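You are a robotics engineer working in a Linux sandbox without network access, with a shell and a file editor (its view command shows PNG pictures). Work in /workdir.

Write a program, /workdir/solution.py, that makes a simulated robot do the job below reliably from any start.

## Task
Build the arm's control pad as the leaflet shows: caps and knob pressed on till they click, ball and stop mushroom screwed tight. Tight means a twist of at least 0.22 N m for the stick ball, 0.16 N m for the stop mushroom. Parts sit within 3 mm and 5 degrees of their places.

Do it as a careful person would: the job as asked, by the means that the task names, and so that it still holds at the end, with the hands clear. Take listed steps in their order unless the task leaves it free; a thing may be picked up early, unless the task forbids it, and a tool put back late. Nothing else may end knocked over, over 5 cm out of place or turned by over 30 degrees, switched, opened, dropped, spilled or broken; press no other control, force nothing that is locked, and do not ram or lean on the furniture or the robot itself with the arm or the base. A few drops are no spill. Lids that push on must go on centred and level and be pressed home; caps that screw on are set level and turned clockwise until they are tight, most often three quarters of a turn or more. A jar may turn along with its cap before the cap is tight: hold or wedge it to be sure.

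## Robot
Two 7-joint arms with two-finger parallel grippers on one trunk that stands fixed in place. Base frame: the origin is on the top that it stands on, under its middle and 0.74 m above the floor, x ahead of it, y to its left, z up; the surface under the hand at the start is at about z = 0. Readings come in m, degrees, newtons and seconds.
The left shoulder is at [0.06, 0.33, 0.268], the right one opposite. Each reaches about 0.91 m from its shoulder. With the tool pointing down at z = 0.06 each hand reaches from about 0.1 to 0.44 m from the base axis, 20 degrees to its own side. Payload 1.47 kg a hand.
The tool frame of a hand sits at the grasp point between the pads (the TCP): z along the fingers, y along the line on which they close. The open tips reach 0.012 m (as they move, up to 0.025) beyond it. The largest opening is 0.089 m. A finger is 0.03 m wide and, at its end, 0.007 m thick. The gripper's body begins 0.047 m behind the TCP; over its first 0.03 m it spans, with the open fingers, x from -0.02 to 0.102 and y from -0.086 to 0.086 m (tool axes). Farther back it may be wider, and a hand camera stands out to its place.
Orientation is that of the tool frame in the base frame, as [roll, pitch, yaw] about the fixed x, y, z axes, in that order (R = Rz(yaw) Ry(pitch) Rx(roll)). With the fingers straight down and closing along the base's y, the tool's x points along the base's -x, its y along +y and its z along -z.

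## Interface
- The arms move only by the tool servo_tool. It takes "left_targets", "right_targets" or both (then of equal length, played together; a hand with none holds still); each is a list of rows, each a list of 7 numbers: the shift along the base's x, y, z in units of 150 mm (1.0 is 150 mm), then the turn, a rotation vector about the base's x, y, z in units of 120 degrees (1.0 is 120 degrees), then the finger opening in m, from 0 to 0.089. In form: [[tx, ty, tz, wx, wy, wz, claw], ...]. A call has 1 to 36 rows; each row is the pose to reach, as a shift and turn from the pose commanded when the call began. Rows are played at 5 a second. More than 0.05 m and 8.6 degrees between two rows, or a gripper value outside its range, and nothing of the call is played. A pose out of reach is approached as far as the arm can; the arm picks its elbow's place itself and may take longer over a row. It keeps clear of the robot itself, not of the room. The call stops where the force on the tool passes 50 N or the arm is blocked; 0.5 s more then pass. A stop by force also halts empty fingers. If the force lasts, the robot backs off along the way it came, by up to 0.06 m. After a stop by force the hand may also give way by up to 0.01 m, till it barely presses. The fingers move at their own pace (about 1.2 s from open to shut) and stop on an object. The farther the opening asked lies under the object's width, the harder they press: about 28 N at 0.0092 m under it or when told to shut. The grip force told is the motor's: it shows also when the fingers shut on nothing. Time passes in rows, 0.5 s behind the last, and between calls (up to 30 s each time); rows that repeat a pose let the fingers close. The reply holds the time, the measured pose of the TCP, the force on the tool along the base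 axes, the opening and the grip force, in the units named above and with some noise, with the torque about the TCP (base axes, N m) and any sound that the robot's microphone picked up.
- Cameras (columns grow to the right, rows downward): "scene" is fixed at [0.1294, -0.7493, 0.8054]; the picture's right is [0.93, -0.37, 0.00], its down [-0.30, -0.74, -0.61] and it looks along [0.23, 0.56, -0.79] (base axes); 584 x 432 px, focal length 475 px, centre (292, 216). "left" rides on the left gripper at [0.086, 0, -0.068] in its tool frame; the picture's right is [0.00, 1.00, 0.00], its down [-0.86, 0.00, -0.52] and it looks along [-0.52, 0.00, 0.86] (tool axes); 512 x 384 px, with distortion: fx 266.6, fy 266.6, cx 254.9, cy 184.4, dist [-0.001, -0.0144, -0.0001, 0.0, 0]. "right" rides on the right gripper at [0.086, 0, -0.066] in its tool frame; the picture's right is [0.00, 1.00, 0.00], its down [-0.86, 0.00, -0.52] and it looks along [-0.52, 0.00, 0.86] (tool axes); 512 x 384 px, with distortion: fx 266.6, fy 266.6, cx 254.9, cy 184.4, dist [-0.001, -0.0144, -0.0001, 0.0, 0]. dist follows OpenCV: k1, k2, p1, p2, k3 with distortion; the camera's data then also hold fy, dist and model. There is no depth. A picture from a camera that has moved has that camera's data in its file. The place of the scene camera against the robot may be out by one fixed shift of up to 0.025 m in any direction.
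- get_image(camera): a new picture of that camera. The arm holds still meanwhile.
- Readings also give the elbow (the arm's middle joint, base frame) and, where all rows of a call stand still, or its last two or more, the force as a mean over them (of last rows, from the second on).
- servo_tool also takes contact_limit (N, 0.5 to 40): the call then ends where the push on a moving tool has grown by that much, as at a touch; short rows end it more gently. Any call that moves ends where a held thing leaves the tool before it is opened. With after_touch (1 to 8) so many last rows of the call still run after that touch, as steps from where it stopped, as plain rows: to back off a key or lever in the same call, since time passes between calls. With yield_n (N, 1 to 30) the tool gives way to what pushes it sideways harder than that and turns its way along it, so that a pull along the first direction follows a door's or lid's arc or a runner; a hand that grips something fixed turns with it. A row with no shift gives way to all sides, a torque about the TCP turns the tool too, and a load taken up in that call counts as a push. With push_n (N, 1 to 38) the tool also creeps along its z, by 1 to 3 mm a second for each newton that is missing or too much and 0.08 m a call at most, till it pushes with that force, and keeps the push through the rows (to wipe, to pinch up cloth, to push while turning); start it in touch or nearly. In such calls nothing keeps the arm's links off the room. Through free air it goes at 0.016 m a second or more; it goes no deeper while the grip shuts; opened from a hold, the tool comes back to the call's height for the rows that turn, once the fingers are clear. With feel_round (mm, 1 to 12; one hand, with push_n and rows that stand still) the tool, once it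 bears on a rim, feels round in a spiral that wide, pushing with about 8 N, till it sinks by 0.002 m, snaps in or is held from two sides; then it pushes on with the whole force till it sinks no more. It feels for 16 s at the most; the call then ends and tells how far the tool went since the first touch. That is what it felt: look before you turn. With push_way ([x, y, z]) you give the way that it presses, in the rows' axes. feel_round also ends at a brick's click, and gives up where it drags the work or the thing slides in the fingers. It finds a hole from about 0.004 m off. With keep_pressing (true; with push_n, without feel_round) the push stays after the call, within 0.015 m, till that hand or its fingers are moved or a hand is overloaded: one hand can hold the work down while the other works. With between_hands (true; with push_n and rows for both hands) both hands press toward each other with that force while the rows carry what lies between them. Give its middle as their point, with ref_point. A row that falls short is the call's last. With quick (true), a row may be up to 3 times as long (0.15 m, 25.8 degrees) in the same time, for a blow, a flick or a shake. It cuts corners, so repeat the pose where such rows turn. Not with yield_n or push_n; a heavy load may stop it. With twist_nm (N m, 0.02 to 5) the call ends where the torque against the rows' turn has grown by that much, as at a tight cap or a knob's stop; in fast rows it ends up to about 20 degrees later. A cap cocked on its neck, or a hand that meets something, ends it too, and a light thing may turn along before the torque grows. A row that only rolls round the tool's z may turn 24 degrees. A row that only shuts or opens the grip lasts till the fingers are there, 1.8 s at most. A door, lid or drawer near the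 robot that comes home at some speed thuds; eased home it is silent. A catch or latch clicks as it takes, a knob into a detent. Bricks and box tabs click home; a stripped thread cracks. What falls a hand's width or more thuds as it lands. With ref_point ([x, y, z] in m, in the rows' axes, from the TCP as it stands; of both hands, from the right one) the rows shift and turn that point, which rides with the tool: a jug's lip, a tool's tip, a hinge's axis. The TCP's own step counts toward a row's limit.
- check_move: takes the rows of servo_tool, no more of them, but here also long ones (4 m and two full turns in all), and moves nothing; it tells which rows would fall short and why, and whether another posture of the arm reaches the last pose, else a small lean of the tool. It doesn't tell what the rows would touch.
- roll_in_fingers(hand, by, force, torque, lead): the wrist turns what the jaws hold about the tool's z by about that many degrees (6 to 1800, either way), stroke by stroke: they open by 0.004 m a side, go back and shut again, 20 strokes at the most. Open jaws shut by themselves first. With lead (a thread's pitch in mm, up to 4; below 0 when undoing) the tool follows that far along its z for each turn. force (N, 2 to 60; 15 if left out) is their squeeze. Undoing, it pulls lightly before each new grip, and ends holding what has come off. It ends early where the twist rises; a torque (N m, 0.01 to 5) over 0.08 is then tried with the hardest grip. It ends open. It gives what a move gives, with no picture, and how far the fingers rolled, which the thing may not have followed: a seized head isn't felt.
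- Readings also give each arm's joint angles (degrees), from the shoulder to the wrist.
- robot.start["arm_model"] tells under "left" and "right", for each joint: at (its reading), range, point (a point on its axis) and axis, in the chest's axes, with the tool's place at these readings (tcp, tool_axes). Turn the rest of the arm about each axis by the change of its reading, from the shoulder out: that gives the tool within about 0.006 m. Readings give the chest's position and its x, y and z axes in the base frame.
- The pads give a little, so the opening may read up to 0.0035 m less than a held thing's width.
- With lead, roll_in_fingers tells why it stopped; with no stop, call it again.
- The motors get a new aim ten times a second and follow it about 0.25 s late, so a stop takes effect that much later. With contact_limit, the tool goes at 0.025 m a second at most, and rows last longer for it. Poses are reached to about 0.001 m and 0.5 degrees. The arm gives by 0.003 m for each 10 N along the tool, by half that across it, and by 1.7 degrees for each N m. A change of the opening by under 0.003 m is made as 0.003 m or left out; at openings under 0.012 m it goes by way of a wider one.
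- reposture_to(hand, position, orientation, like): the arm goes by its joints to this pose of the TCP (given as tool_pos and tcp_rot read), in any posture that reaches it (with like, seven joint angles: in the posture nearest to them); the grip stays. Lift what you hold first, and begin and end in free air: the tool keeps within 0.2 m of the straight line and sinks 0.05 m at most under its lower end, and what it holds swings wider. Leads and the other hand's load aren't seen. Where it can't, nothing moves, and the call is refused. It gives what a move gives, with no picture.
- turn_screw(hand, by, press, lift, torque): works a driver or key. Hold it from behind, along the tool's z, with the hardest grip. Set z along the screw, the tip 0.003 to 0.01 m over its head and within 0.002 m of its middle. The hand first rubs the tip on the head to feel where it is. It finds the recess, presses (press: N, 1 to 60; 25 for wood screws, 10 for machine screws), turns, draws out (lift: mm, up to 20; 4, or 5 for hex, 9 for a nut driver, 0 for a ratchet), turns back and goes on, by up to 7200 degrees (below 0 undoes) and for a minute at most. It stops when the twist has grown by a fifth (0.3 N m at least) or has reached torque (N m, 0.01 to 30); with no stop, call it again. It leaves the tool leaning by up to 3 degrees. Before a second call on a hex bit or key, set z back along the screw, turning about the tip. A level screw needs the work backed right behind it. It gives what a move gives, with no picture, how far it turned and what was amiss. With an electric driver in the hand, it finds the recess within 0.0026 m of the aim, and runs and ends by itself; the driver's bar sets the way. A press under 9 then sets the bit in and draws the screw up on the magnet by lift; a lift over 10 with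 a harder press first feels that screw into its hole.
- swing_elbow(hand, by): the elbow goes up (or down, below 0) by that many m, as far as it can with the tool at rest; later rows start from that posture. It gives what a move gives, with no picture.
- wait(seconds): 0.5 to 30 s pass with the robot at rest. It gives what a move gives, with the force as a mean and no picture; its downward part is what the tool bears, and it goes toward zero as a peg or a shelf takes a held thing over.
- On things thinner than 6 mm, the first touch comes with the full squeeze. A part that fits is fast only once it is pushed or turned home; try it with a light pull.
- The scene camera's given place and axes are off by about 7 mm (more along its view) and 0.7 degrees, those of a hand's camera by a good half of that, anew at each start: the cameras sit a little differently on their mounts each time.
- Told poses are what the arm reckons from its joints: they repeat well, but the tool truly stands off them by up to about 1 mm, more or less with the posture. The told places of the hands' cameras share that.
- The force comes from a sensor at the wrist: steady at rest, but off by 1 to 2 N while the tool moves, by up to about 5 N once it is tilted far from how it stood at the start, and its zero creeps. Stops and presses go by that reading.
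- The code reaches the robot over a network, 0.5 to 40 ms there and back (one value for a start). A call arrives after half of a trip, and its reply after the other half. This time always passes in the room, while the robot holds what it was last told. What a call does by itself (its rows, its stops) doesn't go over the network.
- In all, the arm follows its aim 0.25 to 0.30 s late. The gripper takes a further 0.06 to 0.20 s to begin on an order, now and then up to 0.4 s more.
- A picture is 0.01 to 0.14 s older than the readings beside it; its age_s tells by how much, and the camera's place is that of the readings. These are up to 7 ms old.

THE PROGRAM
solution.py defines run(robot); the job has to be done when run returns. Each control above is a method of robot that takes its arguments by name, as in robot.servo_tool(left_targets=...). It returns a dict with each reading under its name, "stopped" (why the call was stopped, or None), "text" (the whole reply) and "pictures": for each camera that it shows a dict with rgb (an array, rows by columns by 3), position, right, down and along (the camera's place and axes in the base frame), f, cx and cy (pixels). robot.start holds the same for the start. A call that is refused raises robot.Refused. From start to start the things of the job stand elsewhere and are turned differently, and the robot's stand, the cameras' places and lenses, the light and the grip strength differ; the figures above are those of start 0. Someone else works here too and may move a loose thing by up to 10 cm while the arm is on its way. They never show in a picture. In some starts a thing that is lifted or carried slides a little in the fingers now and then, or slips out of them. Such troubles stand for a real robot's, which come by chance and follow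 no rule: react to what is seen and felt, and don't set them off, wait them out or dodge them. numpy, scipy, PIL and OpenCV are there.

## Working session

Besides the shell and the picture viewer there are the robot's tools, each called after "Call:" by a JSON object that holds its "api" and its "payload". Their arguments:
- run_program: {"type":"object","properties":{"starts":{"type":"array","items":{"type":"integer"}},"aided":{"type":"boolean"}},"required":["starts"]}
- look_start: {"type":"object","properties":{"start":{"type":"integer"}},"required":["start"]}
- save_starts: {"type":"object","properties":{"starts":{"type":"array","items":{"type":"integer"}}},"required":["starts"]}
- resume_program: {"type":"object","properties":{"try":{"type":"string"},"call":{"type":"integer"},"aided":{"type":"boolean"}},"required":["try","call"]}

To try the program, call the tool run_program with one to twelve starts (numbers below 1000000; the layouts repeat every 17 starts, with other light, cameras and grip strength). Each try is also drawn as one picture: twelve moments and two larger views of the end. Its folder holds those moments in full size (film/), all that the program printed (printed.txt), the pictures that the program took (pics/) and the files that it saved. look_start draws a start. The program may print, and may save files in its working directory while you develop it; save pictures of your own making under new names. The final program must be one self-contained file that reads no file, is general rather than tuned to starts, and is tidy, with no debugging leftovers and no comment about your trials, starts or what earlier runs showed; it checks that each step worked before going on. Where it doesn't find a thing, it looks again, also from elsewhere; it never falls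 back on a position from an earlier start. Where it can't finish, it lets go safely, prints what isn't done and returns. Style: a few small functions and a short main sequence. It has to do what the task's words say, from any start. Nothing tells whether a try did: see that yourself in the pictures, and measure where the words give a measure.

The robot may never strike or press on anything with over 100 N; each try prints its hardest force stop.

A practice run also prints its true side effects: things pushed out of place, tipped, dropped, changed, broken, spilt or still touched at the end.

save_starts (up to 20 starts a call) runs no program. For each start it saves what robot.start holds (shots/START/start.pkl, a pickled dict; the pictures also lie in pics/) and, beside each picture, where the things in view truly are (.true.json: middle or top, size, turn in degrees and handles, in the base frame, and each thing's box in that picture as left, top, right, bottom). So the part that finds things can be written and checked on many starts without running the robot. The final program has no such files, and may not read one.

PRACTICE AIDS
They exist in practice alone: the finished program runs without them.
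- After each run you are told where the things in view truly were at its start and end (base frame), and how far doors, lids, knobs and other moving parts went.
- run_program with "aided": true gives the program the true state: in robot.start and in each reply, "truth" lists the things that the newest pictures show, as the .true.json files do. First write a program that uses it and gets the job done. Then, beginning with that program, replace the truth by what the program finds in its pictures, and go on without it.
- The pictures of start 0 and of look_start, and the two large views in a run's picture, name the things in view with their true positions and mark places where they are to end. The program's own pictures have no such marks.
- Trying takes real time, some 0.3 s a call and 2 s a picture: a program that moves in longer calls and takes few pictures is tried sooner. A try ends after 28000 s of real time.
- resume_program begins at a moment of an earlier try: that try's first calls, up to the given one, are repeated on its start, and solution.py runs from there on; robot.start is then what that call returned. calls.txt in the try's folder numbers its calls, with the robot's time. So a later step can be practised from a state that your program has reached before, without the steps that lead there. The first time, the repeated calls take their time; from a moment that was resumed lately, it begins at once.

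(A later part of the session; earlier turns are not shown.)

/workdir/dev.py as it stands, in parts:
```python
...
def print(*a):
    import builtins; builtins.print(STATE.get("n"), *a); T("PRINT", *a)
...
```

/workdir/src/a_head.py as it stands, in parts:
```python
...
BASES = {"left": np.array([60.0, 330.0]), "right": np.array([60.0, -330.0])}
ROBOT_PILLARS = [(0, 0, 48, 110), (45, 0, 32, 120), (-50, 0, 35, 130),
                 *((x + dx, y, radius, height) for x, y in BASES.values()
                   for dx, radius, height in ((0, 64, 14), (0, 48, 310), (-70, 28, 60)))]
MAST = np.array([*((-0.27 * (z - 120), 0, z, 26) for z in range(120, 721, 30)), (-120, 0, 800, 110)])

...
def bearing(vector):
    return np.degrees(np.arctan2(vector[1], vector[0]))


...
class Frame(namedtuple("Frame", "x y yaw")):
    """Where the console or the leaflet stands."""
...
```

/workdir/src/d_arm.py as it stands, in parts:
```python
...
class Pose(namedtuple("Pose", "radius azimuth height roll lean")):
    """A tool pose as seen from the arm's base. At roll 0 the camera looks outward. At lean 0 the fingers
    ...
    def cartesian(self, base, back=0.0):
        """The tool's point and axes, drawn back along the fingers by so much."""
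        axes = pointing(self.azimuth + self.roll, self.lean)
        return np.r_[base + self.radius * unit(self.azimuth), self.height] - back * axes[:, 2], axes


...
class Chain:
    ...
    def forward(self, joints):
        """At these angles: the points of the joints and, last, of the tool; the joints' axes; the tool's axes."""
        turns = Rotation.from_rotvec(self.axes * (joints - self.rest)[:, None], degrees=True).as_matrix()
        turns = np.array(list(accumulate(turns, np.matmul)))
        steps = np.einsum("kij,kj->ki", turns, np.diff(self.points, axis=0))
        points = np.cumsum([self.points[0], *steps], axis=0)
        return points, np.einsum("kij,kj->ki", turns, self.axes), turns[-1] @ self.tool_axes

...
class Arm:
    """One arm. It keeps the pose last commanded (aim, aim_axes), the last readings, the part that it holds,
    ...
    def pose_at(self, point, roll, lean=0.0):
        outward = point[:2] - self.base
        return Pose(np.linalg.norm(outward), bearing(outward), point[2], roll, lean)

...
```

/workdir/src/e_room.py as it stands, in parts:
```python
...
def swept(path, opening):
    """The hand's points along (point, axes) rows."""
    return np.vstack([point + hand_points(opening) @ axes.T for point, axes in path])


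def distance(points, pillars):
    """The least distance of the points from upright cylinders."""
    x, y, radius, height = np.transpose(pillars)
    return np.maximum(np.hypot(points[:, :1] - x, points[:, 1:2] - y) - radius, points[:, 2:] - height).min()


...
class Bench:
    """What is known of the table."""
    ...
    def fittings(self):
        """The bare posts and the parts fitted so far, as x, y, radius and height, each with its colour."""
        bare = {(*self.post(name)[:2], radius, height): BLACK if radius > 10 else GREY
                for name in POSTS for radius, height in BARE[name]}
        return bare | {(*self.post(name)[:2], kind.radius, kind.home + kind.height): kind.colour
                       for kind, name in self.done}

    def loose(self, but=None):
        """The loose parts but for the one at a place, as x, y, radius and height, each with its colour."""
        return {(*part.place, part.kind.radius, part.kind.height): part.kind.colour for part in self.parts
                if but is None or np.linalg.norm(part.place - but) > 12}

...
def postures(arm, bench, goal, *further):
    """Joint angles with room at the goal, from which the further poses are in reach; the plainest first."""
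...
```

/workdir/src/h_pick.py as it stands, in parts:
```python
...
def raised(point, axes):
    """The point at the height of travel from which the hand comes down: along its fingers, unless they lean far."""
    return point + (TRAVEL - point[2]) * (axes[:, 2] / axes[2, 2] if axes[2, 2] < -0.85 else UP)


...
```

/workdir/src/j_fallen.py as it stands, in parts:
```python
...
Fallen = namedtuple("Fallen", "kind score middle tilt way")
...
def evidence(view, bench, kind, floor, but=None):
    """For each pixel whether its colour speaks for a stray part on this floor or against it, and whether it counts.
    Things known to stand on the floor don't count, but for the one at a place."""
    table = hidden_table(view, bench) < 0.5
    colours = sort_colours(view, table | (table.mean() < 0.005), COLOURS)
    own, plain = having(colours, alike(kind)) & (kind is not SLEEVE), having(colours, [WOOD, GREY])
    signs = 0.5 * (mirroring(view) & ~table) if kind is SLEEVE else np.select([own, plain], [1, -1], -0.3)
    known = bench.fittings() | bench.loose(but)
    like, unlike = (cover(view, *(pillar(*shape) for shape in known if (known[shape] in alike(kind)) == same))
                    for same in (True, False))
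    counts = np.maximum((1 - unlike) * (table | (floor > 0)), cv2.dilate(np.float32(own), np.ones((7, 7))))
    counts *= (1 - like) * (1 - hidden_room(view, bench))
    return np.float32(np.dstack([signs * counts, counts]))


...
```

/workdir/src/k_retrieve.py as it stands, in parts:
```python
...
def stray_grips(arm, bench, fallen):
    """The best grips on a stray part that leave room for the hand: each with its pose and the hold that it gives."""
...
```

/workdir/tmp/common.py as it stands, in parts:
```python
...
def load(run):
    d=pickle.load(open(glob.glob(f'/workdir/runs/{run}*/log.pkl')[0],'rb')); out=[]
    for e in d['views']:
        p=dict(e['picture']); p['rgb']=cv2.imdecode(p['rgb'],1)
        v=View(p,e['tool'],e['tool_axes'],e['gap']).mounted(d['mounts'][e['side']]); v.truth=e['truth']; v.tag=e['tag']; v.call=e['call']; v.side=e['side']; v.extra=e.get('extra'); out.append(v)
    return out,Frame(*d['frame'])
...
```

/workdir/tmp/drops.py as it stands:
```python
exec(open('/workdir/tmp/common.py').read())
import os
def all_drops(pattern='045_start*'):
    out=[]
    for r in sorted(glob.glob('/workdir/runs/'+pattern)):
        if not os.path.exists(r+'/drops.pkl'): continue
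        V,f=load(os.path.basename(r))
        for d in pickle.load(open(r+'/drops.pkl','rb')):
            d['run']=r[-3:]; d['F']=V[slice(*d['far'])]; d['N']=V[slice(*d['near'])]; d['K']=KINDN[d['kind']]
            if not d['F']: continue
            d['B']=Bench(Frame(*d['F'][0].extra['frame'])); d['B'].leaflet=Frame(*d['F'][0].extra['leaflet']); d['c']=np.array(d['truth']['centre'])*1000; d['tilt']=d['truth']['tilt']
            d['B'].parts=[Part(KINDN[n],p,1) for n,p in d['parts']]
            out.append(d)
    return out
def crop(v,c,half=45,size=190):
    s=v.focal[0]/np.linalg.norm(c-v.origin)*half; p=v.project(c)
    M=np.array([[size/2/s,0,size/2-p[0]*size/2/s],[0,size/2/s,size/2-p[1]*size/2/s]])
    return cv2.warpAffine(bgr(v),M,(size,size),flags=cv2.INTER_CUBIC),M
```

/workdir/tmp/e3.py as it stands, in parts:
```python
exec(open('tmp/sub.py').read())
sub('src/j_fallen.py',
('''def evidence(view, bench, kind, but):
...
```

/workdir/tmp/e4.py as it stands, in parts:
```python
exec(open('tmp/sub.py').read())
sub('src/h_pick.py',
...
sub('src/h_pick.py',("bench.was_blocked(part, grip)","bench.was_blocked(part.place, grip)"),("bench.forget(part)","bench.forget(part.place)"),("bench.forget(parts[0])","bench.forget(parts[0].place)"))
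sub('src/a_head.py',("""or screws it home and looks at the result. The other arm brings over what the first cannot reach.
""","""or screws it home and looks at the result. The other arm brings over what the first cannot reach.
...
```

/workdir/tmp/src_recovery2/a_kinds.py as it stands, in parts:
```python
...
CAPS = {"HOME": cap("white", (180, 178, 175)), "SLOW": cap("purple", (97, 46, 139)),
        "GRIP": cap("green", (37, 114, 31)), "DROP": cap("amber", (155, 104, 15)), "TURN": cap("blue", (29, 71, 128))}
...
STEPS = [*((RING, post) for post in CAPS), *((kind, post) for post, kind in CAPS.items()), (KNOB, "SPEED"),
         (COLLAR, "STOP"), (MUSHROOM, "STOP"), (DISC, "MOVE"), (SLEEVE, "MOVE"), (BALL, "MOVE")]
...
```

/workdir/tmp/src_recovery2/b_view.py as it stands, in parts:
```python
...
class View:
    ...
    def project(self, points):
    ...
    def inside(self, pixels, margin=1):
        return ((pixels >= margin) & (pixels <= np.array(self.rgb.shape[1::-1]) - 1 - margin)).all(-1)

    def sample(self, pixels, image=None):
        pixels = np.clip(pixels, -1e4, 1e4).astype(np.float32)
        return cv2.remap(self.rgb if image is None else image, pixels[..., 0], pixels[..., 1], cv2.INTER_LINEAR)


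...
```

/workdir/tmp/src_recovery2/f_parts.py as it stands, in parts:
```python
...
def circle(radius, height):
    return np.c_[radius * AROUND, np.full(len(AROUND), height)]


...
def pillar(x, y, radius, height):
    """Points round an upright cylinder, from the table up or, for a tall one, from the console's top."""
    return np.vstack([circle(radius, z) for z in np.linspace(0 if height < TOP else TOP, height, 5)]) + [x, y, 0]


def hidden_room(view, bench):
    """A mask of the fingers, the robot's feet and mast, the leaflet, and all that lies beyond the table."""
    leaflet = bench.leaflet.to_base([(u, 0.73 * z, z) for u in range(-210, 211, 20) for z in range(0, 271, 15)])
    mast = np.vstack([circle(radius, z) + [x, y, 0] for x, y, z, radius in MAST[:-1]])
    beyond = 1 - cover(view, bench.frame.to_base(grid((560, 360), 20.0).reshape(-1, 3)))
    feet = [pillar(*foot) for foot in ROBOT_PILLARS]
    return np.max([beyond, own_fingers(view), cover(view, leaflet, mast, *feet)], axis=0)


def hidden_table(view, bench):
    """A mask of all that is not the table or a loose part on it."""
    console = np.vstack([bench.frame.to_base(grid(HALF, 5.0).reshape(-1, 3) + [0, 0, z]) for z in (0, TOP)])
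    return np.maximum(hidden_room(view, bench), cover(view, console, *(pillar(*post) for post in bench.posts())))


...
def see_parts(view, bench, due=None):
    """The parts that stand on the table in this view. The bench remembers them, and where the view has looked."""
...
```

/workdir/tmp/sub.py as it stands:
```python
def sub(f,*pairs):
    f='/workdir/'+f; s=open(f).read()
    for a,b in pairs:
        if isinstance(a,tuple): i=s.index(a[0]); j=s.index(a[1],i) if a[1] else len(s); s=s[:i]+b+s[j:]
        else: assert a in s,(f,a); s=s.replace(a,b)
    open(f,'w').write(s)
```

View /workdir/tmp/a.png

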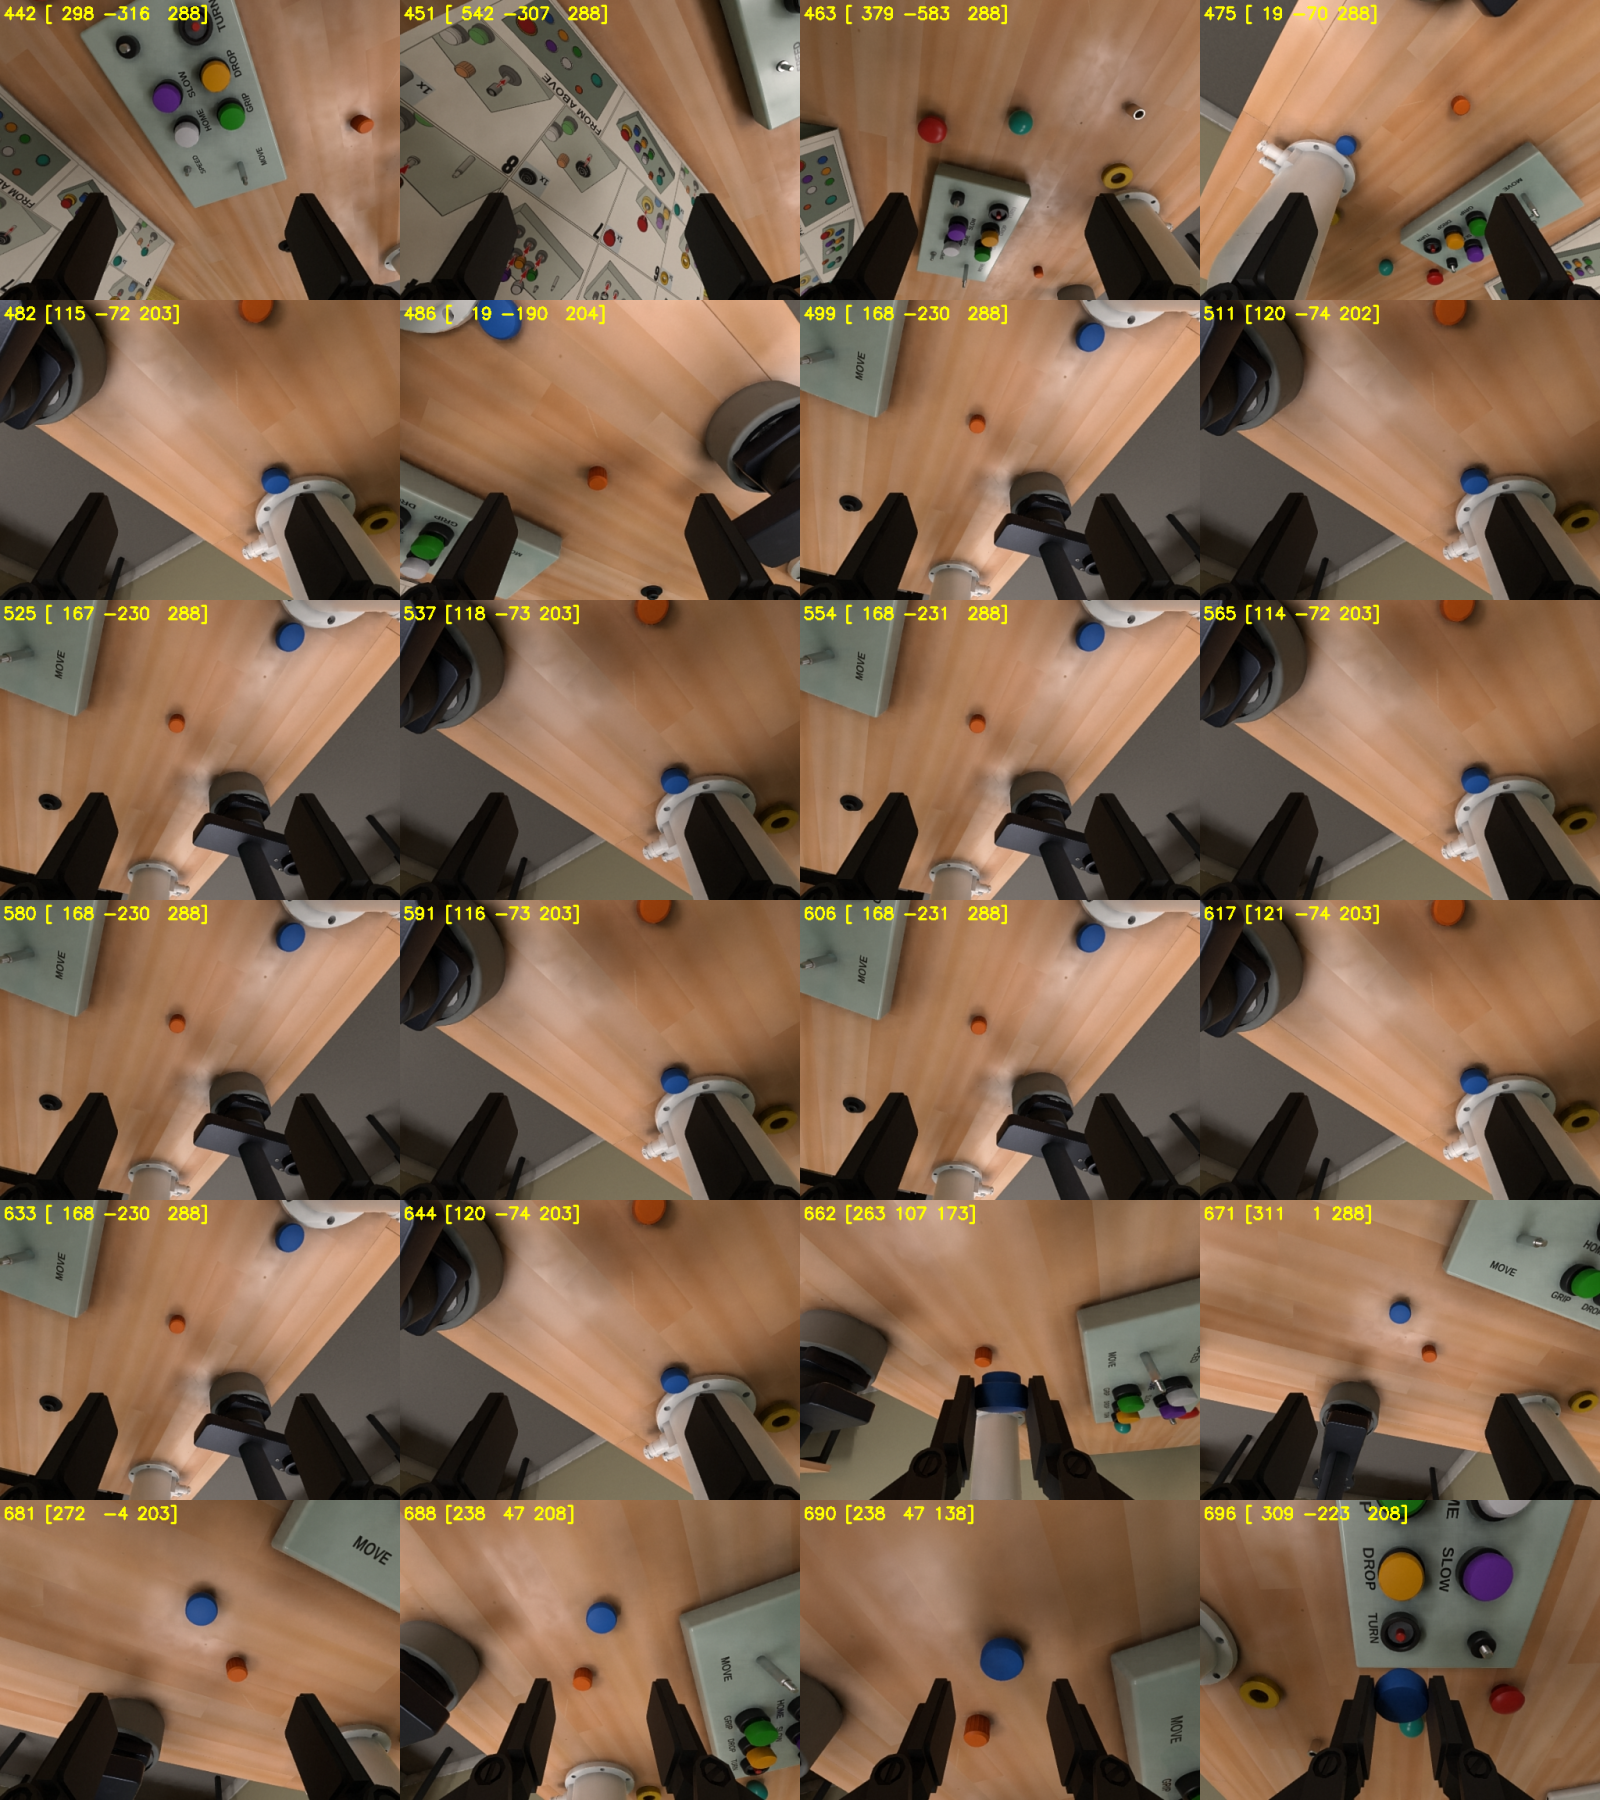

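```bash
cd /workdir; export OMP_NUM_THREADS=1; for d in runs/0{3,4,5}*_start*; do s=${d##*start}; if [ $((s%17)) = 11 ]; then echo "$d $(wc -l < $d/calls.txt) $(ls $d | tr '\n' ' ') $(grep -i 'blue' $d/printed.txt | head -3 | cut -c1-150)"; fi; done; python3 - <<'E'
import json,glob
for s in (11,28):
    for f in glob.glob(f'/workdir/shots/{s}/pics/*.true.json'):
        for x in [v for v in json.load(open(f)).values() if isinstance(v,list)][0]:
            if 'cap' in x['name'] and x['centre'][0]<0.1: print(s,x)
E
```

```text
runs/037_start215 565 calls.txt film film.png log.pkl pics printed.txt solution.py trace.txt  
runs/039_start249 466 calls.txt film film.png log.pkl pics printed.txt solution.py trace.txt  
runs/040_start300 552 calls.txt film film.png log.pkl pics printed.txt solution.py trace.txt  
runs/041_start402 540 calls.txt film film.png pics printed.txt solution.py  
runs/045_start606 511 calls.txt drops.pkl film film.png log.pkl pics printed.txt solution.py trace.txt  349 trouble blue cap no blue cap is in sight
runs/048_start708 454 calls.txt film film.png log.pkl pics printed.txt solution.py trace.txt  
runs/050_start810 975 calls.txt film film.png log.pkl pics printed.txt solution.py trace.txt  
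runs/053_start6012 824 calls.txt film film.png pics printed.txt solution.py  Trying again: no blue cap stands on the table.
28 {'name': 'button cap', 'centre': [0.065, -0.249, 0.01], 'size': [0.03, 0.03, 0.02], 'yaw': 172.0, 'tilt': 0, 'foot_top_z': [0.0, 0.02], 'box': [403, 253, 416, 266]}
28 {'name': 'button cap', 'centre': [0.065, -0.249, 0.01], 'size': [0.03, 0.03, 0.02], 'yaw': 172.0, 'tilt': 0, 'foot_top_z': [0.0, 0.02]}
28 {'name': 'button cap', 'centre': [0.065, -0.249, 0.01], 'size': [0.03, 0.03, 0.02], 'yaw': 172.0, 'tilt': 0, 'foot_top_z': [0.0, 0.02]}
```

```bash
cd /workdir; export OMP_NUM_THREADS=1; for r in 037_start215 040_start300 050_start810 048_start708; do echo == $r; awk '/STEP blue/{p=1} /STEP knob/{p=0} p' runs/$r/trace.txt | grep -v "      J" | cut -c1-150 | head -34; done; cat runs/041_start402/printed.txt
```

```text
== 037_start215
==== STEP blue cap TURN [ 347.75 -210.66  -91.78]
229 312 r fetch/search/grip T [ 49.9 -36.7 139.6] f [-0.2  0.4  0.5] tz 0.0 g 88.4 tilt 0.1  right joints allow a turn about the tool's z of: [290.0, 
230 314 r fetch/search T [  22.2 -120.8  220.2] f [0.1 0.3 0.4] tz -0.01 g 88.4 tilt 0.2  
231 LOOK 45 fetch/search
232 317 r fetch/search/grip T [  21.8 -120.6  220.2] f [0.3 0.3 0.5] tz 0.0 g 88.4 tilt 0.1  right joints allow a turn about the tool's z of: [170.0, 
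233 319 r fetch/search T [-203.   -42.9  219.8] f [-0.   0.4  0.7] tz 0.0 g 88.4 tilt 0.1  
234 LOOK 46 fetch/search
235 321 r fetch/search/grip T [-203.   -42.9  219.8] f [-0.   0.4  0.6] tz 0.0 g 88.4 tilt 0.1  right joints allow a turn about the tool's z of: [180.
236 323 r fetch/search T [  3.6  96.8 220.5] f [0.5 0.5 0.6] tz 0.0 g 88.4 tilt 0.3  
237 325 r fetch/search T [249.1  87.6 220.2] f [0.6 0.1 0.5] tz 0.0 g 88.4 tilt 0.3  
238 LOOK 47 fetch/search
239 328 r fetch/search/grip T [249.5  87.5 220.2] f [0.4 0.1 0.5] tz 0.0 g 88.4 tilt 0.2  right joints allow a turn about the tool's z of: [180.0, -18
240 329 r fetch/search T [151.1 239.8 220. ] f [ 0.2 -0.1  0.6] tz 0.01 g 88.4 tilt 0.3  
241 LOOK 48 fetch/search
242 331 r fetch/search/grip T [151.1 239.1 220.1] f [0.2 0.2 0.6] tz 0.0 g 88.4 tilt 0.1  right joints allow a turn about the tool's z of: [180.0, -18
243 333 r fetch/search T [240.7  44.8 274.8] f [ 0.5 -0.2  0.6] tz 0.0 g 88.4 tilt 0.4  
244 334 r fetch/search T [ 240.1 -124.5  220.1] f [0.6 0.1 0.5] tz 0.0 g 88.4 tilt 0.2  
245 LOOK 49 fetch/search
246 336 r fetch/search/grip T [ 240.1 -124.5  220. ] f [ 0.4 -0.1  0.5] tz 0.0 g 88.4 tilt 0.2  right joints allow a turn about the tool's z of: [180.
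247 338 r fetch/search T [110.9 101.8 300.7] f [0.2 0.2 0.7] tz 0.01 g 88.4 tilt 0.3  
248 340 r fetch/search T [-259.9  172.4  220.2] f [0.2 0.3 0.8] tz 0.0 g 88.4 tilt 0.4  
249 LOOK 50 fetch/search
250 341 r fetch/search/grip T [-258.5  172.6  219.8] f [-0.   0.4  0.5] tz 0.0 g 88.4 tilt 0.1  right joints allow a turn about the tool's z of: [190.
251 344 r fetch/search T [-232.5 -142.8  300.5] f [-0.2  0.4  0.4] tz 0.0 g 88.4 tilt 0.3  
252 345 r fetch/search T [ -65.  -307.6  219.7] f [-0.2  0.2  0.2] tz 0.01 g 88.4 tilt 0.3  
253 LOOK 51 fetch/search
254 347 r fetch/search/grip T [ -65.4 -307.4  220.1] f [-0.4  0.2  0.4] tz 0.0 g 88.4 tilt 0.2  right joints allow a turn about the tool's z of: [170.
255 350 r fetch/search T [-110.1 -126.8  262.8] f [0.  0.4 0.4] tz 0.0 g 88.4 tilt 0.3  
256 351 r fetch/search T [ 21.4  97.4 264.5] f [0.3 0.4 0.5] tz 0.0 g 88.4 tilt 0.5  
257 354 r fetch/search T [341.3 176.9 220.6] f [0.5 0.1 0.3] tz -0.01 g 88.4 tilt 0.2  
258 LOOK 52 fetch/search
259 356 r fetch/search/grip T [342.5 176.3 220.4] f [0.3 0.1 0.5] tz 0.0 g 88.4 tilt 0.2  right joints allow a turn about the tool's z of: [170.0, -17
260 358 r fetch/search T [380.7 -38.7 220.1] f [ 0.4 -0.   0.5] tz 0.0 g 88.4 tilt 0.2  
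261 LOOK 53 fetch/search
== 040_start300
==== STEP blue cap TURN [ 347.42 -210.03  -91.85]
225 280 r fetch/search/grip T [ 50.1 -36.4 139.9] f [0.2 0.1 0.2] tz 0.0 g 88.8 tilt 0.1  right joints allow a turn about the tool's z of: [290.0, -16
226 282 r fetch/search T [  21.  -121.1  220. ] f [0.1 0.2 0.3] tz 0.0 g 88.8 tilt 0.3  
227 LOOK 45 fetch/search
228 285 r fetch/search T [-47.1  26.3 280.6] f [ 0.1 -0.  -0. ] tz 0.0 g 88.8 tilt 0.2  
229 287 r fetch/search T [-102.3  206.7  219.9] f [ 0.1 -0.1  0. ] tz 0.0 g 88.8 tilt 0.4  
230 LOOK 46 fetch/search
231 289 r fetch/search T [250.3  86.4 219.5] f [-0.2  0.2  0.2] tz 0.0 g 88.8 tilt 0.2  
232 LOOK 47 fetch/search
233 291 r fetch/search T [151.  238.6 219.5] f [-0.1 -0.3  0.1] tz 0.0 g 88.8 tilt 0.1  
234 LOOK 48 fetch/search
235 294 r fetch/search T [238.8  45.2 274.5] f [ 0.1 -0.3 -0. ] tz 0.0 g 88.8 tilt 0.4  
236 295 r fetch/search T [ 240.2 -122.9  220.1] f [ 0.4 -0.   0.2] tz 0.0 g 88.8 tilt 0.2  
237 LOOK 49 fetch/search
238 297 r fetch/search T [ 97.  -90.9 220.2] f [ 0.  -0.3 -0.3] tz 0.0 g 88.8 tilt 0.4  
239 299 r fetch/search T [ -27.8 -166.9  219.7] f [ 0.4 -0.   0.3] tz 0.0 g 88.8 tilt 0.1  
240 300 r fetch/search T [ -64.5 -308.3  219.8] f [-0.  -0.  -0.1] tz 0.0 g 88.8 tilt 0.3  
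241 LOOK 50 fetch/search
242 303 r fetch/search T [-253.5 -169.2  309.7] f [ 0.  0. -0.] tz 0.0 g 88.8 tilt 0.3  
243 305 r fetch/search T [-336.4  126.1  219.8] f [0.4 0.  0. ] tz -0.01 g 88.8 tilt 0.3  
244 LOOK 51 fetch/search
245 308 r fetch/search T [-228.5   29.5  213.6] f [ 0.1 -0.1 -0.2] tz 0.01 g 88.8 tilt 0.2  
246 310 r fetch/search T [-96.2 -85.5 139.8] f [ 0.1  0.3 -0. ] tz 0.0 g 88.8 tilt 0.2  
247 312 r fetch/search T [ 44.3 113.3 192.3] f [0.3 0.2 0.4] tz 0.0 g 88.8 tilt 0.0  
248 314 r fetch/search T [341.4 176.4 219.7] f [ 0.4 -0.1  0.1] tz 0.0 g 88.8 tilt 0.2  
249 LOOK 52 fetch/search
250 316 r fetch/search T [380.3 -39.5 219.9] f [-0.  -0.4  0.1] tz 0.0 g 88.8 tilt 0.1  
251 LOOK 53 fetch/search
252 319 r fetch/search T [ 385.3 -207.4  234. ] f [-0.3 -0.2 -0.1] tz 0.0 g 88.8 tilt 0.2  
253 320 r fetch/search T [ 320.4 -321.2  219.4] f [ 0.   0.1 -0.1] tz 0.01 g 88.8 tilt 0.2  
254 LOOK 54 fetch/search
255 324 r fetch/search T [ 330.7 -165.3  237.1] f [-0.  -0.1 -0. ] tz 0.0 g 88.8 tilt 3.7  
256 326 r fetch/search T [222.7 -20.2 245.1] f [ 0.2 -0.4 -0.1] tz 0.0 g 88.8 tilt 5.5  
257 327 r fetch/search T [ 20.2  26.3 243.6] f [ 0.  -0.1  0.1] tz -0.01 g 88.8 tilt 5.9  
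== 050_start810
==== STEP blue cap TURN [ 347.58 -210.89  -91.81]
479 814 r take_any/hover/approach T [ -37.3 -158.3  131.9] f [0.6 0.3 0.6] tz 0.0 g 39.2 tilt 14.9  
480 815 r take_any/hover/approach T [ -27.  -279.4  140.4] f [0.5 1.1 0.1] tz -0.09 g 39.2 tilt 30.0  
481 816 r take_any/hover/grip T [ -27.  -279.4  140.4] f [0.2 1.3 0.1] tz -0.1 g 52.4 tilt 30.0  right joints allow a turn about the tool's z of: [190
482 LOOK 121 take_any/take/seen_again
483 818 r fetch/take_any/take T [  13.5 -279.9   67.2] f [0.6 1.3 0.2] tz -0.1 g 52.4 tilt 30.0  right joints allow a turn about the tool's z of: [160
484 LOOK 122 take_any/take/seen_again
485 822 r fetch/take_any/take T [  34.6 -280.8   30.4] f [0.1 1.4 0.2] tz -0.11 g 52.4 tilt 30.1 contact=5  right joints allow a turn about the tool's
486 824 r take_any/take/grip T [  34.6 -280.8   30.5] f [ 0.1  1.2 -0. ] tz -0.09 g 30.0 tilt 30.1  right joints allow a turn about the tool's z of: [
487 825 r take_any/take/lift F [ -15.8 -278.9  109. ] f [ 0.3  1.1 -0. ] tz -0.09 g 30.0 tilt 30.0  right joints allow a turn about the tool's z of: [
488 828 r set_down/set_down/approach F [-258.6 -164.3  109.1] f [1.1 1.1 0.6] tz -0.08 g 30.0 tilt 30.1  
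489 835 r fetch/set_down/set_down F [-197.9 -184.3    8.7] f [1.  0.8 0.7] tz -0.07 g 30.0 tilt 30.1 contact=5  right joints allow a turn about the to
490 837 r fetch/set_down/set_down F [-198.3 -184.1    0.1] f [0.5 0.9 1.1] tz -0.08 g 30.0 tilt 30.1 contact=2.5 row 11 (): touch by as much as was as
491 839 r set_down/let_go/grip T [-210.1 -180.4   30.6] f [0.7 1.  0.9] tz -0.08 g 45.6 tilt 30.1  right joints allow a turn about the tool's z of: [2
492 840 r set_down/set_down/lift T [-270.9 -161.8  140. ] f [0.6 1.  0.2] tz -0.09 g 45.6 tilt 30.0  right joints allow a turn about the tool's z of: 
   SET blue cap upright 30 lean 30 [-198. -184.    0.]
493 842 r take_any/hover/approach T [-197.5 -183.8  140. ] f [ 0.4 -0.1  0.1] tz -0.02 g 45.6 tilt 0.2  
494 843 r take_any/hover/grip T [-198.2 -184.6  140. ] f [0.5 0.3 0.2] tz -0.02 g 51.5 tilt 0.2  right joints allow a turn about the tool's z of: [210
495 LOOK 123 take_any/take/seen_again
496 845 r fetch/take_any/take T [-198.2 -184.    70.3] f [0.3 0.2 0.2] tz -0.01 g 51.5 tilt 0.3  right joints allow a turn about the tool's z of: [170
497 LOOK 124 take_any/take/seen_again
498 848 r fetch/take_any/take T [-198.5 -183.8   34. ] f [ 0.2 -0.1  0.6] tz -0.01 g 51.5 tilt 0.2 contact=5  right joints allow a turn about the tool
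499 850 r take_any/take/grip T [-198.6 -183.8   33.9] f [ 0.4 -0.1  0.5] tz -0.01 g 29.7 tilt 0.2  right joints allow a turn about the tool's z of: [1
500 851 r take_any/take/lift F [-198.3 -184.2  105.5] f [0.3 0.2 0. ] tz -0.02 g 29.7 tilt 0.2  right joints allow a turn about the tool's z of: [210.
501 853 r go_over/go_over F [-58.1 -57.3 111.5] f [0.5 0.5 0.1] tz -0.02 g 29.7 tilt 0.2  
502 855 r go_over/go_over F [100.4 -37.4 106.2] f [0.4 0.5 0.2] tz -0.02 g 29.7 tilt 0.2  
503 LOOK 125 go_over/go_over
   FIT check_hold blue cap shift(tool) [-0.    0.08 -0.  ] in tool [-0.35  0.08 33.9 ] share 1.0
504 856 r  F [100.3 -36.9  60.9] f [0.  0.2 0.2] tz -0.02 g 29.7 tilt 0.3  right joints allow a turn about the tool's z of: [300.0, -140.0]
505 857 r  F [ 99.6 -37.3  56.3] f [0.  0.2 0.3] tz -0.02 g 29.7 tilt 0.3  right joints allow a turn about the tool's z of: [300.0, -140.0]
506 858 r  F [100.  -36.6  52.8] f [0.1 0.3 0.5] tz -0.02 g 29.7 tilt 0.3  right joints allow a turn about the tool's z of: [300.0, -140.0]
507 859 r  F [100.1 -36.6  51.8] f [0.2 0.5 0.3] tz -0.02 g 29.7 tilt 0.3  right joints allow a turn about the tool's z of: [300.0, -140.0]
508 860 r  F [ 99.9 -36.4  50.4] f [0.5 0.5 1.1] tz -0.01 g 29.7 tilt 0.3  right joints allow a turn about the tool's z of: [300.0, -140.0]
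509 861 r  F [ 99.8 -36.7  48.4] f [0.  0.2 0.3] tz -0.01 g 29.7 tilt 0.3  right joints allow a turn about the tool's z of: [300.0, -140.0]
== 048_start708
The control pad is built.
```

```bash
cd /workdir; export OMP_NUM_THREADS=1; cat > tmp/t82.py <<'E'
exec(open('/workdir/tmp/drops.py').read())
K=CAPS['TURN']; foot=np.array([65.,-249,0])
_hr=hidden_room
def slim(view,bench):
    global ROBOT_PILLARS
    keep=ROBOT_PILLARS; ROBOT_PILLARS=[p for p in keep if p[3]>20]; m=_hr(view,bench); ROBOT_PILLARS=keep; return m
for run in ('037_start215','040_start300','045_start606','050_start810'):
    V,f=load(run); out=[]
    for v in V:
        if not v.extra or not v.extra['frame'] or v.extra['step'] and v.extra['step'][0] in ('knob','collar','mushroom'): 
            if v.extra and v.extra['step']: break
            continue
        if 'seen_again' in v.tag and v.extra['step'][0]=='blue cap': break
        B=Bench(Frame(*v.extra['frame'])); B.leaflet=Frame(*V[-1].extra['leaflet']); px=v.project(foot+circle(K.radius,K.height))
        if not v.inside(px,3).all() or np.linalg.norm(foot-v.origin)>480: continue
        row=[]
        for hidden_room in (_hr,slim):
            m=v.sample(px[None],hidden_table(v,B)).mean()
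            if m<0.7: row+=[round(float(m),2),[(p.kind.name[:4],round(float(p.score),2)) for p in see_parts(v,B) if np.linalg.norm(p.place-BASES['right'])<100]]
        if row: out.append((v.call,*row))
    print(run,out,flush=True)
E
python3 tmp/t82.py
```

```text
037_start215 [(11, 0.35, [], 0.35, []), (13, 0.52, [], 0.52, []), (15, 0.38, [], 0.0, [('blue', 0.71)]), (17, 0.33, [], 0.0, [('blue', 0.68)]), (90, 0.55, [], 0.0, [('blue', 0.77)]), (92, 0.66, [], 0.0, [('blue', 0.77)]), (158, 0.0, [('blue', 0.7)]), (207, 0.45, [], 0.45, []), (231, 0.3, [], 0.0, [('blue', 0.78)]), (245, 0.33, [], 0.33, []), (253, 0.52, [], 0.0, [('blue', 0.97)]), (304, 0.12, [], 0.0, [('blue', 0.71)]), (327, 0.36, [], 0.0, [('blue', 0.72)]), (339, 0.06, [('blue', 0.71)], 0.0, [('blue', 0.64)])]
040_start300 [(11, 0.31, [], 0.31, []), (13, 0.55, [], 0.55, []), (15, 0.38, [], 0.0, [('blue', 0.65)]), (17, 0.33, [], 0.0, [('blue', 0.66)]), (89, 0.53, [], 0.0, [('blue', 0.72)]), (91, 0.64, [], 0.0, [('blue', 0.72)]), (155, 0.0, [('blue', 0.62)]), (203, 0.44, [], 0.44, []), (227, 0.3, [], 0.0, [('blue', 0.74)]), (237, 0.33, [], 0.33, []), (241, 0.51, [], 0.0, [('blue', 0.96)]), (279, 0.04, [], 0.0, [('blue', 0.86)]), (295, 0.37, [], 0.0, [('blue', 0.67)]), (304, 0.05, [('blue', 0.67)], 0.0, [('blue', 0.64)])]
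045_start606 [(12, 0.46, [], 0.46, []), (14, 0.59, [], 0.59, []), (16, 0.38, [], 0.0, [('blue', 0.71)]), (18, 0.34, [], 0.0, [('blue', 0.75)]), (39, 0.35, [], 0.35, []), (41, 0.39, [], 0.0, [('blue', 0.74)]), (47, 0.34, [], 0.0, [('blue', 0.73)]), (49, 0.22, [], 0.22, []), (68, 0.26, [], 0.19, []), (70, 0.32, [], 0.0, [('blue', 0.67)]), (76, 0.23, [], 0.0, [('blue', 0.73)]), (78, 0.08, [], 0.0, [('blue', 0.73)]), (102, 0.37, [], 0.0, [('blue', 0.63)]), (108, 0.3, [], 0.0, [('blue', 0.7)]), (110, 0.36, [], 0.36, []), (117, 0.0, [('blue', 0.65)]), (133, 0.29, [], 0.0, [('blue', 0.66)]), (139, 0.2, [], 0.0, []), (141, 0.58, [], 0.58, []), (163, 0.38, [], 0.38, []), (165, 0.41, [], 0.0, [('blue', 0.71)]), (171, 0.34, [], 0.0, [('blue', 0.71)]), (173, 0.26, [], 0.26, []), (177, 0.28, [], 0.0, [('blue', 0.74)]), (187, 0.33, [], 0.33, []), (193, 0.36, [], 0.36, []), (197, 0.51, [], 0.0, [('blue', 0.99)]), (199, 0.51, [], 0.0, [('blue', 0.89)]), (235, 0.03, [], 0.0, [('blue', 0.59)]), (257, 0.36, [], 0.0, [('blue', 0.76)]), (263, 0.2, [], 0.0, [('blue', 0.76)]), (271, 0.51, [], 0.0, [('blue', 0.95)]), (277, 0.67, [], 0.67, []), (282, 0.44, [], 0.0, [('blue', 0.98)]), (286, 0.52, [], 0.0, [('blue', 0.87)]), (336, 0.09, [], 0.0, [('blue', 0.6)])]
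050_start810 [(12, 0.2, [], 0.0, [('blue', 0.62)]), (14, 0.2, [], 0.0, [('blue', 0.66)]), (16, 0.38, [], 0.0, [('blue', 0.63)]), (42, 0.39, [], 0.0, [('blue', 0.59)]), (88, 0.55, [], 0.0, [('blue', 0.72)]), (90, 0.67, [], 0.0, []), (188, 0.05, [('blue', 0.65)], 0.0, [('blue', 0.64)]), (190, 0.22, [], 0.0, [('blue', 0.63)]), (246, 0.39, [], 0.0, [('blue', 0.6)]), (347, 0.0, [('blue', 0.69)]), (386, 0.19, [], 0.0, [('blue', 0.64)]), (388, 0.4, [], 0.0, [('blue', 0.68)]), (395, 0.31, [], 0.0, [('blue', 0.7)]), (397, 0.46, [], 0.0, [('blue', 0.64)]), (457, 0.44, [], 0.44, [])]
```

```bash
cd /workdir; export OMP_NUM_THREADS=1; cat > tmp/e5.py <<'E'
exec(open('tmp/sub.py').read())
sub('src/a_head.py',
("""ROBOT_PILLARS = [(0, 0, 48, 110), (45, 0, 32, 120), (-50, 0, 35, 130),
                 *((x + dx, y, radius, height) for x, y in BASES.values()
                   for dx, radius, height in ((0, 64, 14), (0, 48, 310), (-70, 28, 60)))]
""","""FLANGES = [(x, y, 64, 14) for x, y in BASES.values()]
ROBOT_PILLARS = [(0, 0, 48, 110), (45, 0, 32, 120), (-50, 0, 35, 130), *FLANGES,
                 *(foot for x, y in BASES.values() for foot in ((x, y, 48, 310), (x - 70, y, 28, 60)))]
"""))
sub('src/f_parts.py',
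("feet = [pillar(*foot) for foot in ROBOT_PILLARS]","feet = [pillar(*foot) for foot in ROBOT_PILLARS if foot not in FLANGES]"),
("the robot's feet and mast,","the robot's tall feet and mast,"))
sub('src/j_fallen.py',
("known = bench.fittings() | bench.loose(but)",'known = bench.fittings() | bench.loose(but) | dict.fromkeys(FLANGES, CAPS["HOME"].colour)'))
E
python3 tmp/e5.py; cat > tmp/t83.py <<'E'
exec(open('/workdir/tmp/drops.py').read())
class R:
    class Refused(Exception): pass
V,f=load('050_start810'); B=Bench(f); B.leaflet=Frame(*V[-1].extra['leaflet']); B.done=STEPS[:9]
r=R(); r.start=pickle.load(open('shots/11/start.pkl','rb')); arms=[Arm(r,x) for x in BASES]; arms[0].other,arms[1].other=arms[::-1]; arm=arms[1]
arm.other.joints=next(postures(arm.other,B,Pose(330,bearing(B.frame[:2]-arm.other.base),900,180,-100))); p,_,arm.other.axes=arm.other.chain.forward(arm.other.joints); arm.other.at=p[-1]; arm.gap=52
for g,pose,held in islice(stray_grips(arm,B,Fallen(CAPS['TURN'],1,np.array([65.,-249,10]),0,0)),40):
    pt=raised(*pose.cartesian(arm.base)); aside=(pose.azimuth-bearing(pt[:2]-arm.base)+180)%360-180
    ps=next(postures(arm,B,arm.pose_at(pt,pose.roll+aside,pose.lean),pose),None)
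    w=pose.cartesian(arm.base,back=240)[0]; P=swept([pose.cartesian(arm.base),(pt,pose.cartesian(arm.base)[1])],52)
    print(np.round(g),np.round(pose),'wrist',np.linalg.norm(w[:2]-arm.base).round(),'col',distance(P,[(60,-330,48,310)]).round(),None if ps is None else ps.round())
E
python3 tmp/t83.py; cat > tmp/t84.py <<'E'
exec(open('/workdir/tmp/drops.py').read())
n=0; bad=[]; good=0; t0=time.time()
for r in sorted(glob.glob('runs/05[012]*/log.pkl')+glob.glob('runs/04[89]*/log.pkl')):
    V,f=load(r.split('/')[1]); k=0
    for v in V[1::2]:
        if not v.truth or not v.extra['frame'] or v.extra['held']: continue
        if not any(v.inside(v.project(np.r_[b,14]),10) and np.linalg.norm(np.r_[b,0]-v.origin)<430 for b in BASES.values()): continue
        B=Bench(Frame(*v.extra['frame'])); B.leaflet=Frame(*V[-1].extra['leaflet']); n+=1; k+=1
        if k>22: break
        for p in see_parts(v,B):
            if min(np.linalg.norm(p.place-b) for b in BASES.values())<115:
                if any(np.linalg.norm(np.array(t['centre'][:2])*1000-p.place)<8 for t in v.truth): good+=1
                else: bad.append((r[5:17],v.call,p.kind.name,p.place.round(),round(p.score,2)))
    if time.time()-t0>480: break
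print(n,'views',good,'true',bad)
E
python3 tmp/t84.py
```

```text
[270  15   0  16] [ 87.  87.  31. 183.  15.] wrist 149.0 col 2.0 None
[-92.  15.   0.  16.] [ 87.  87.  31. 182.  15.] wrist 149.0 col 2.0 None
[255  15  -7  16] [ 93.  85.  30. 170.  15.] wrist 155.0 col 10.0 None
[285  15  -7  16] [ 93.  89.  30. 196.  15.] wrist 154.0 col 9.0 None
[255  25  11  16] [ 79.  87.  32. 168.  25.] wrist 180.0 col 7.0 None
[270  25  11  16] [ 79.  86.  32. 184.  25.] wrist 181.0 col 12.0 None
[-92.  25.  11.  16.] [ 79.  86.  32. 182.  25.] wrist 181.0 col 13.0 None
[240  25   7  16] [ 84.  86.  33. 154.  25.] wrist 181.0 col 5.0 None
[285  25   7  16] [ 84.  87.  33. 198.  25.] wrist 183.0 col 9.0 None
[255  35  11  16] [ 83.  86.  32. 169.  35.] wrist 220.0 col 9.0 [ 79. -44.  -0. 168.   2.  90.   3.]
[270  35  11  16] [ 83.  87.  32. 183.  35.] wrist 221.0 col 13.0 [ 89. -43.  -0. 168.  -1.  90.  -1.]
[-92.  35.  11.  16.] [ 83.  87.  32. 182.  35.] wrist 221.0 col 14.0 [ 88. -43.   0. 168.  -0.  90.  -0.]
[240  35   7  16] [ 87.  84.  32. 156.  35.] wrist 220.0 col 6.0 [ 69. -44.  -0. 168.   5.  90.   8.]
[285  35   7  16] [ 88.  88.  32. 197.  35.] wrist 223.0 col 11.0 [ 98. -43.  -0. 168.  -4.  90.  -5.]
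[225  25   0  16] [ 89.  82.  33. 143.  25.] wrist 181.0 col 4.0 None
[300  25   0  16] [ 90.  90.  33. 210.  25.] wrist 185.0 col 8.0 None
[225  35   0  16] [ 92.  81.  31. 144.  35.] wrist 220.0 col 6.0 [ 59. -44.   0. 168.   8.  90.  11.]
[300  35   0  16] [ 94.  91.  31. 209.  35.] wrist 224.0 col 10.0 [109. -42.  -0. 168.  -6.  89.  -9.]
[240  15  -7  16] [ 93.  83.  33. 157.  15.] wrist 152.0 col 8.0 None
[ 45 -55 -11  16] [ 90.  81.  32. 324. -55.] wrist 275.0 col 2.0 None
[300  15 -11  16] [ 96.  92.  32. 208.  15.] wrist 154.0 col 10.0 None
[135 -55  -7  16] [ 93.  94.  30.  41. -55.] wrist 274.0 col 3.0 None
351 views 21 true [('050_start804', 464, 'sleeve', array([ 37., 261.]), np.float32(0.55))]
```

```bash
cd /workdir; ls; cmp solution.py tmp/final_053.py && echo same; wc -l solution.py; ls src; cat build.sh
```

```text
build.sh
dev.py
devopt.py
e.py
lib0.py
lib1.py
pics
runs
sh.sh
shots
solution.py
src
start0
tmp
tr.sh
same
1649 solution.py
a_head.py
a_kinds.py
b_view.py
c_labels.py
d_arm.py
e_room.py
f_parts.py
g_find.py
h_pick.py
i_place.py
j_fallen.py
k_retrieve.py
z_main.py
#!/bin/bash
cd /workdir; cat src/*.py > solution.py; [ "$1" = final ] || cat dev.py devopt.py >> solution.py; python3 -m pyflakes solution.py 2>/dev/null; python3 -c "import solution"; wc -l solution.py
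```

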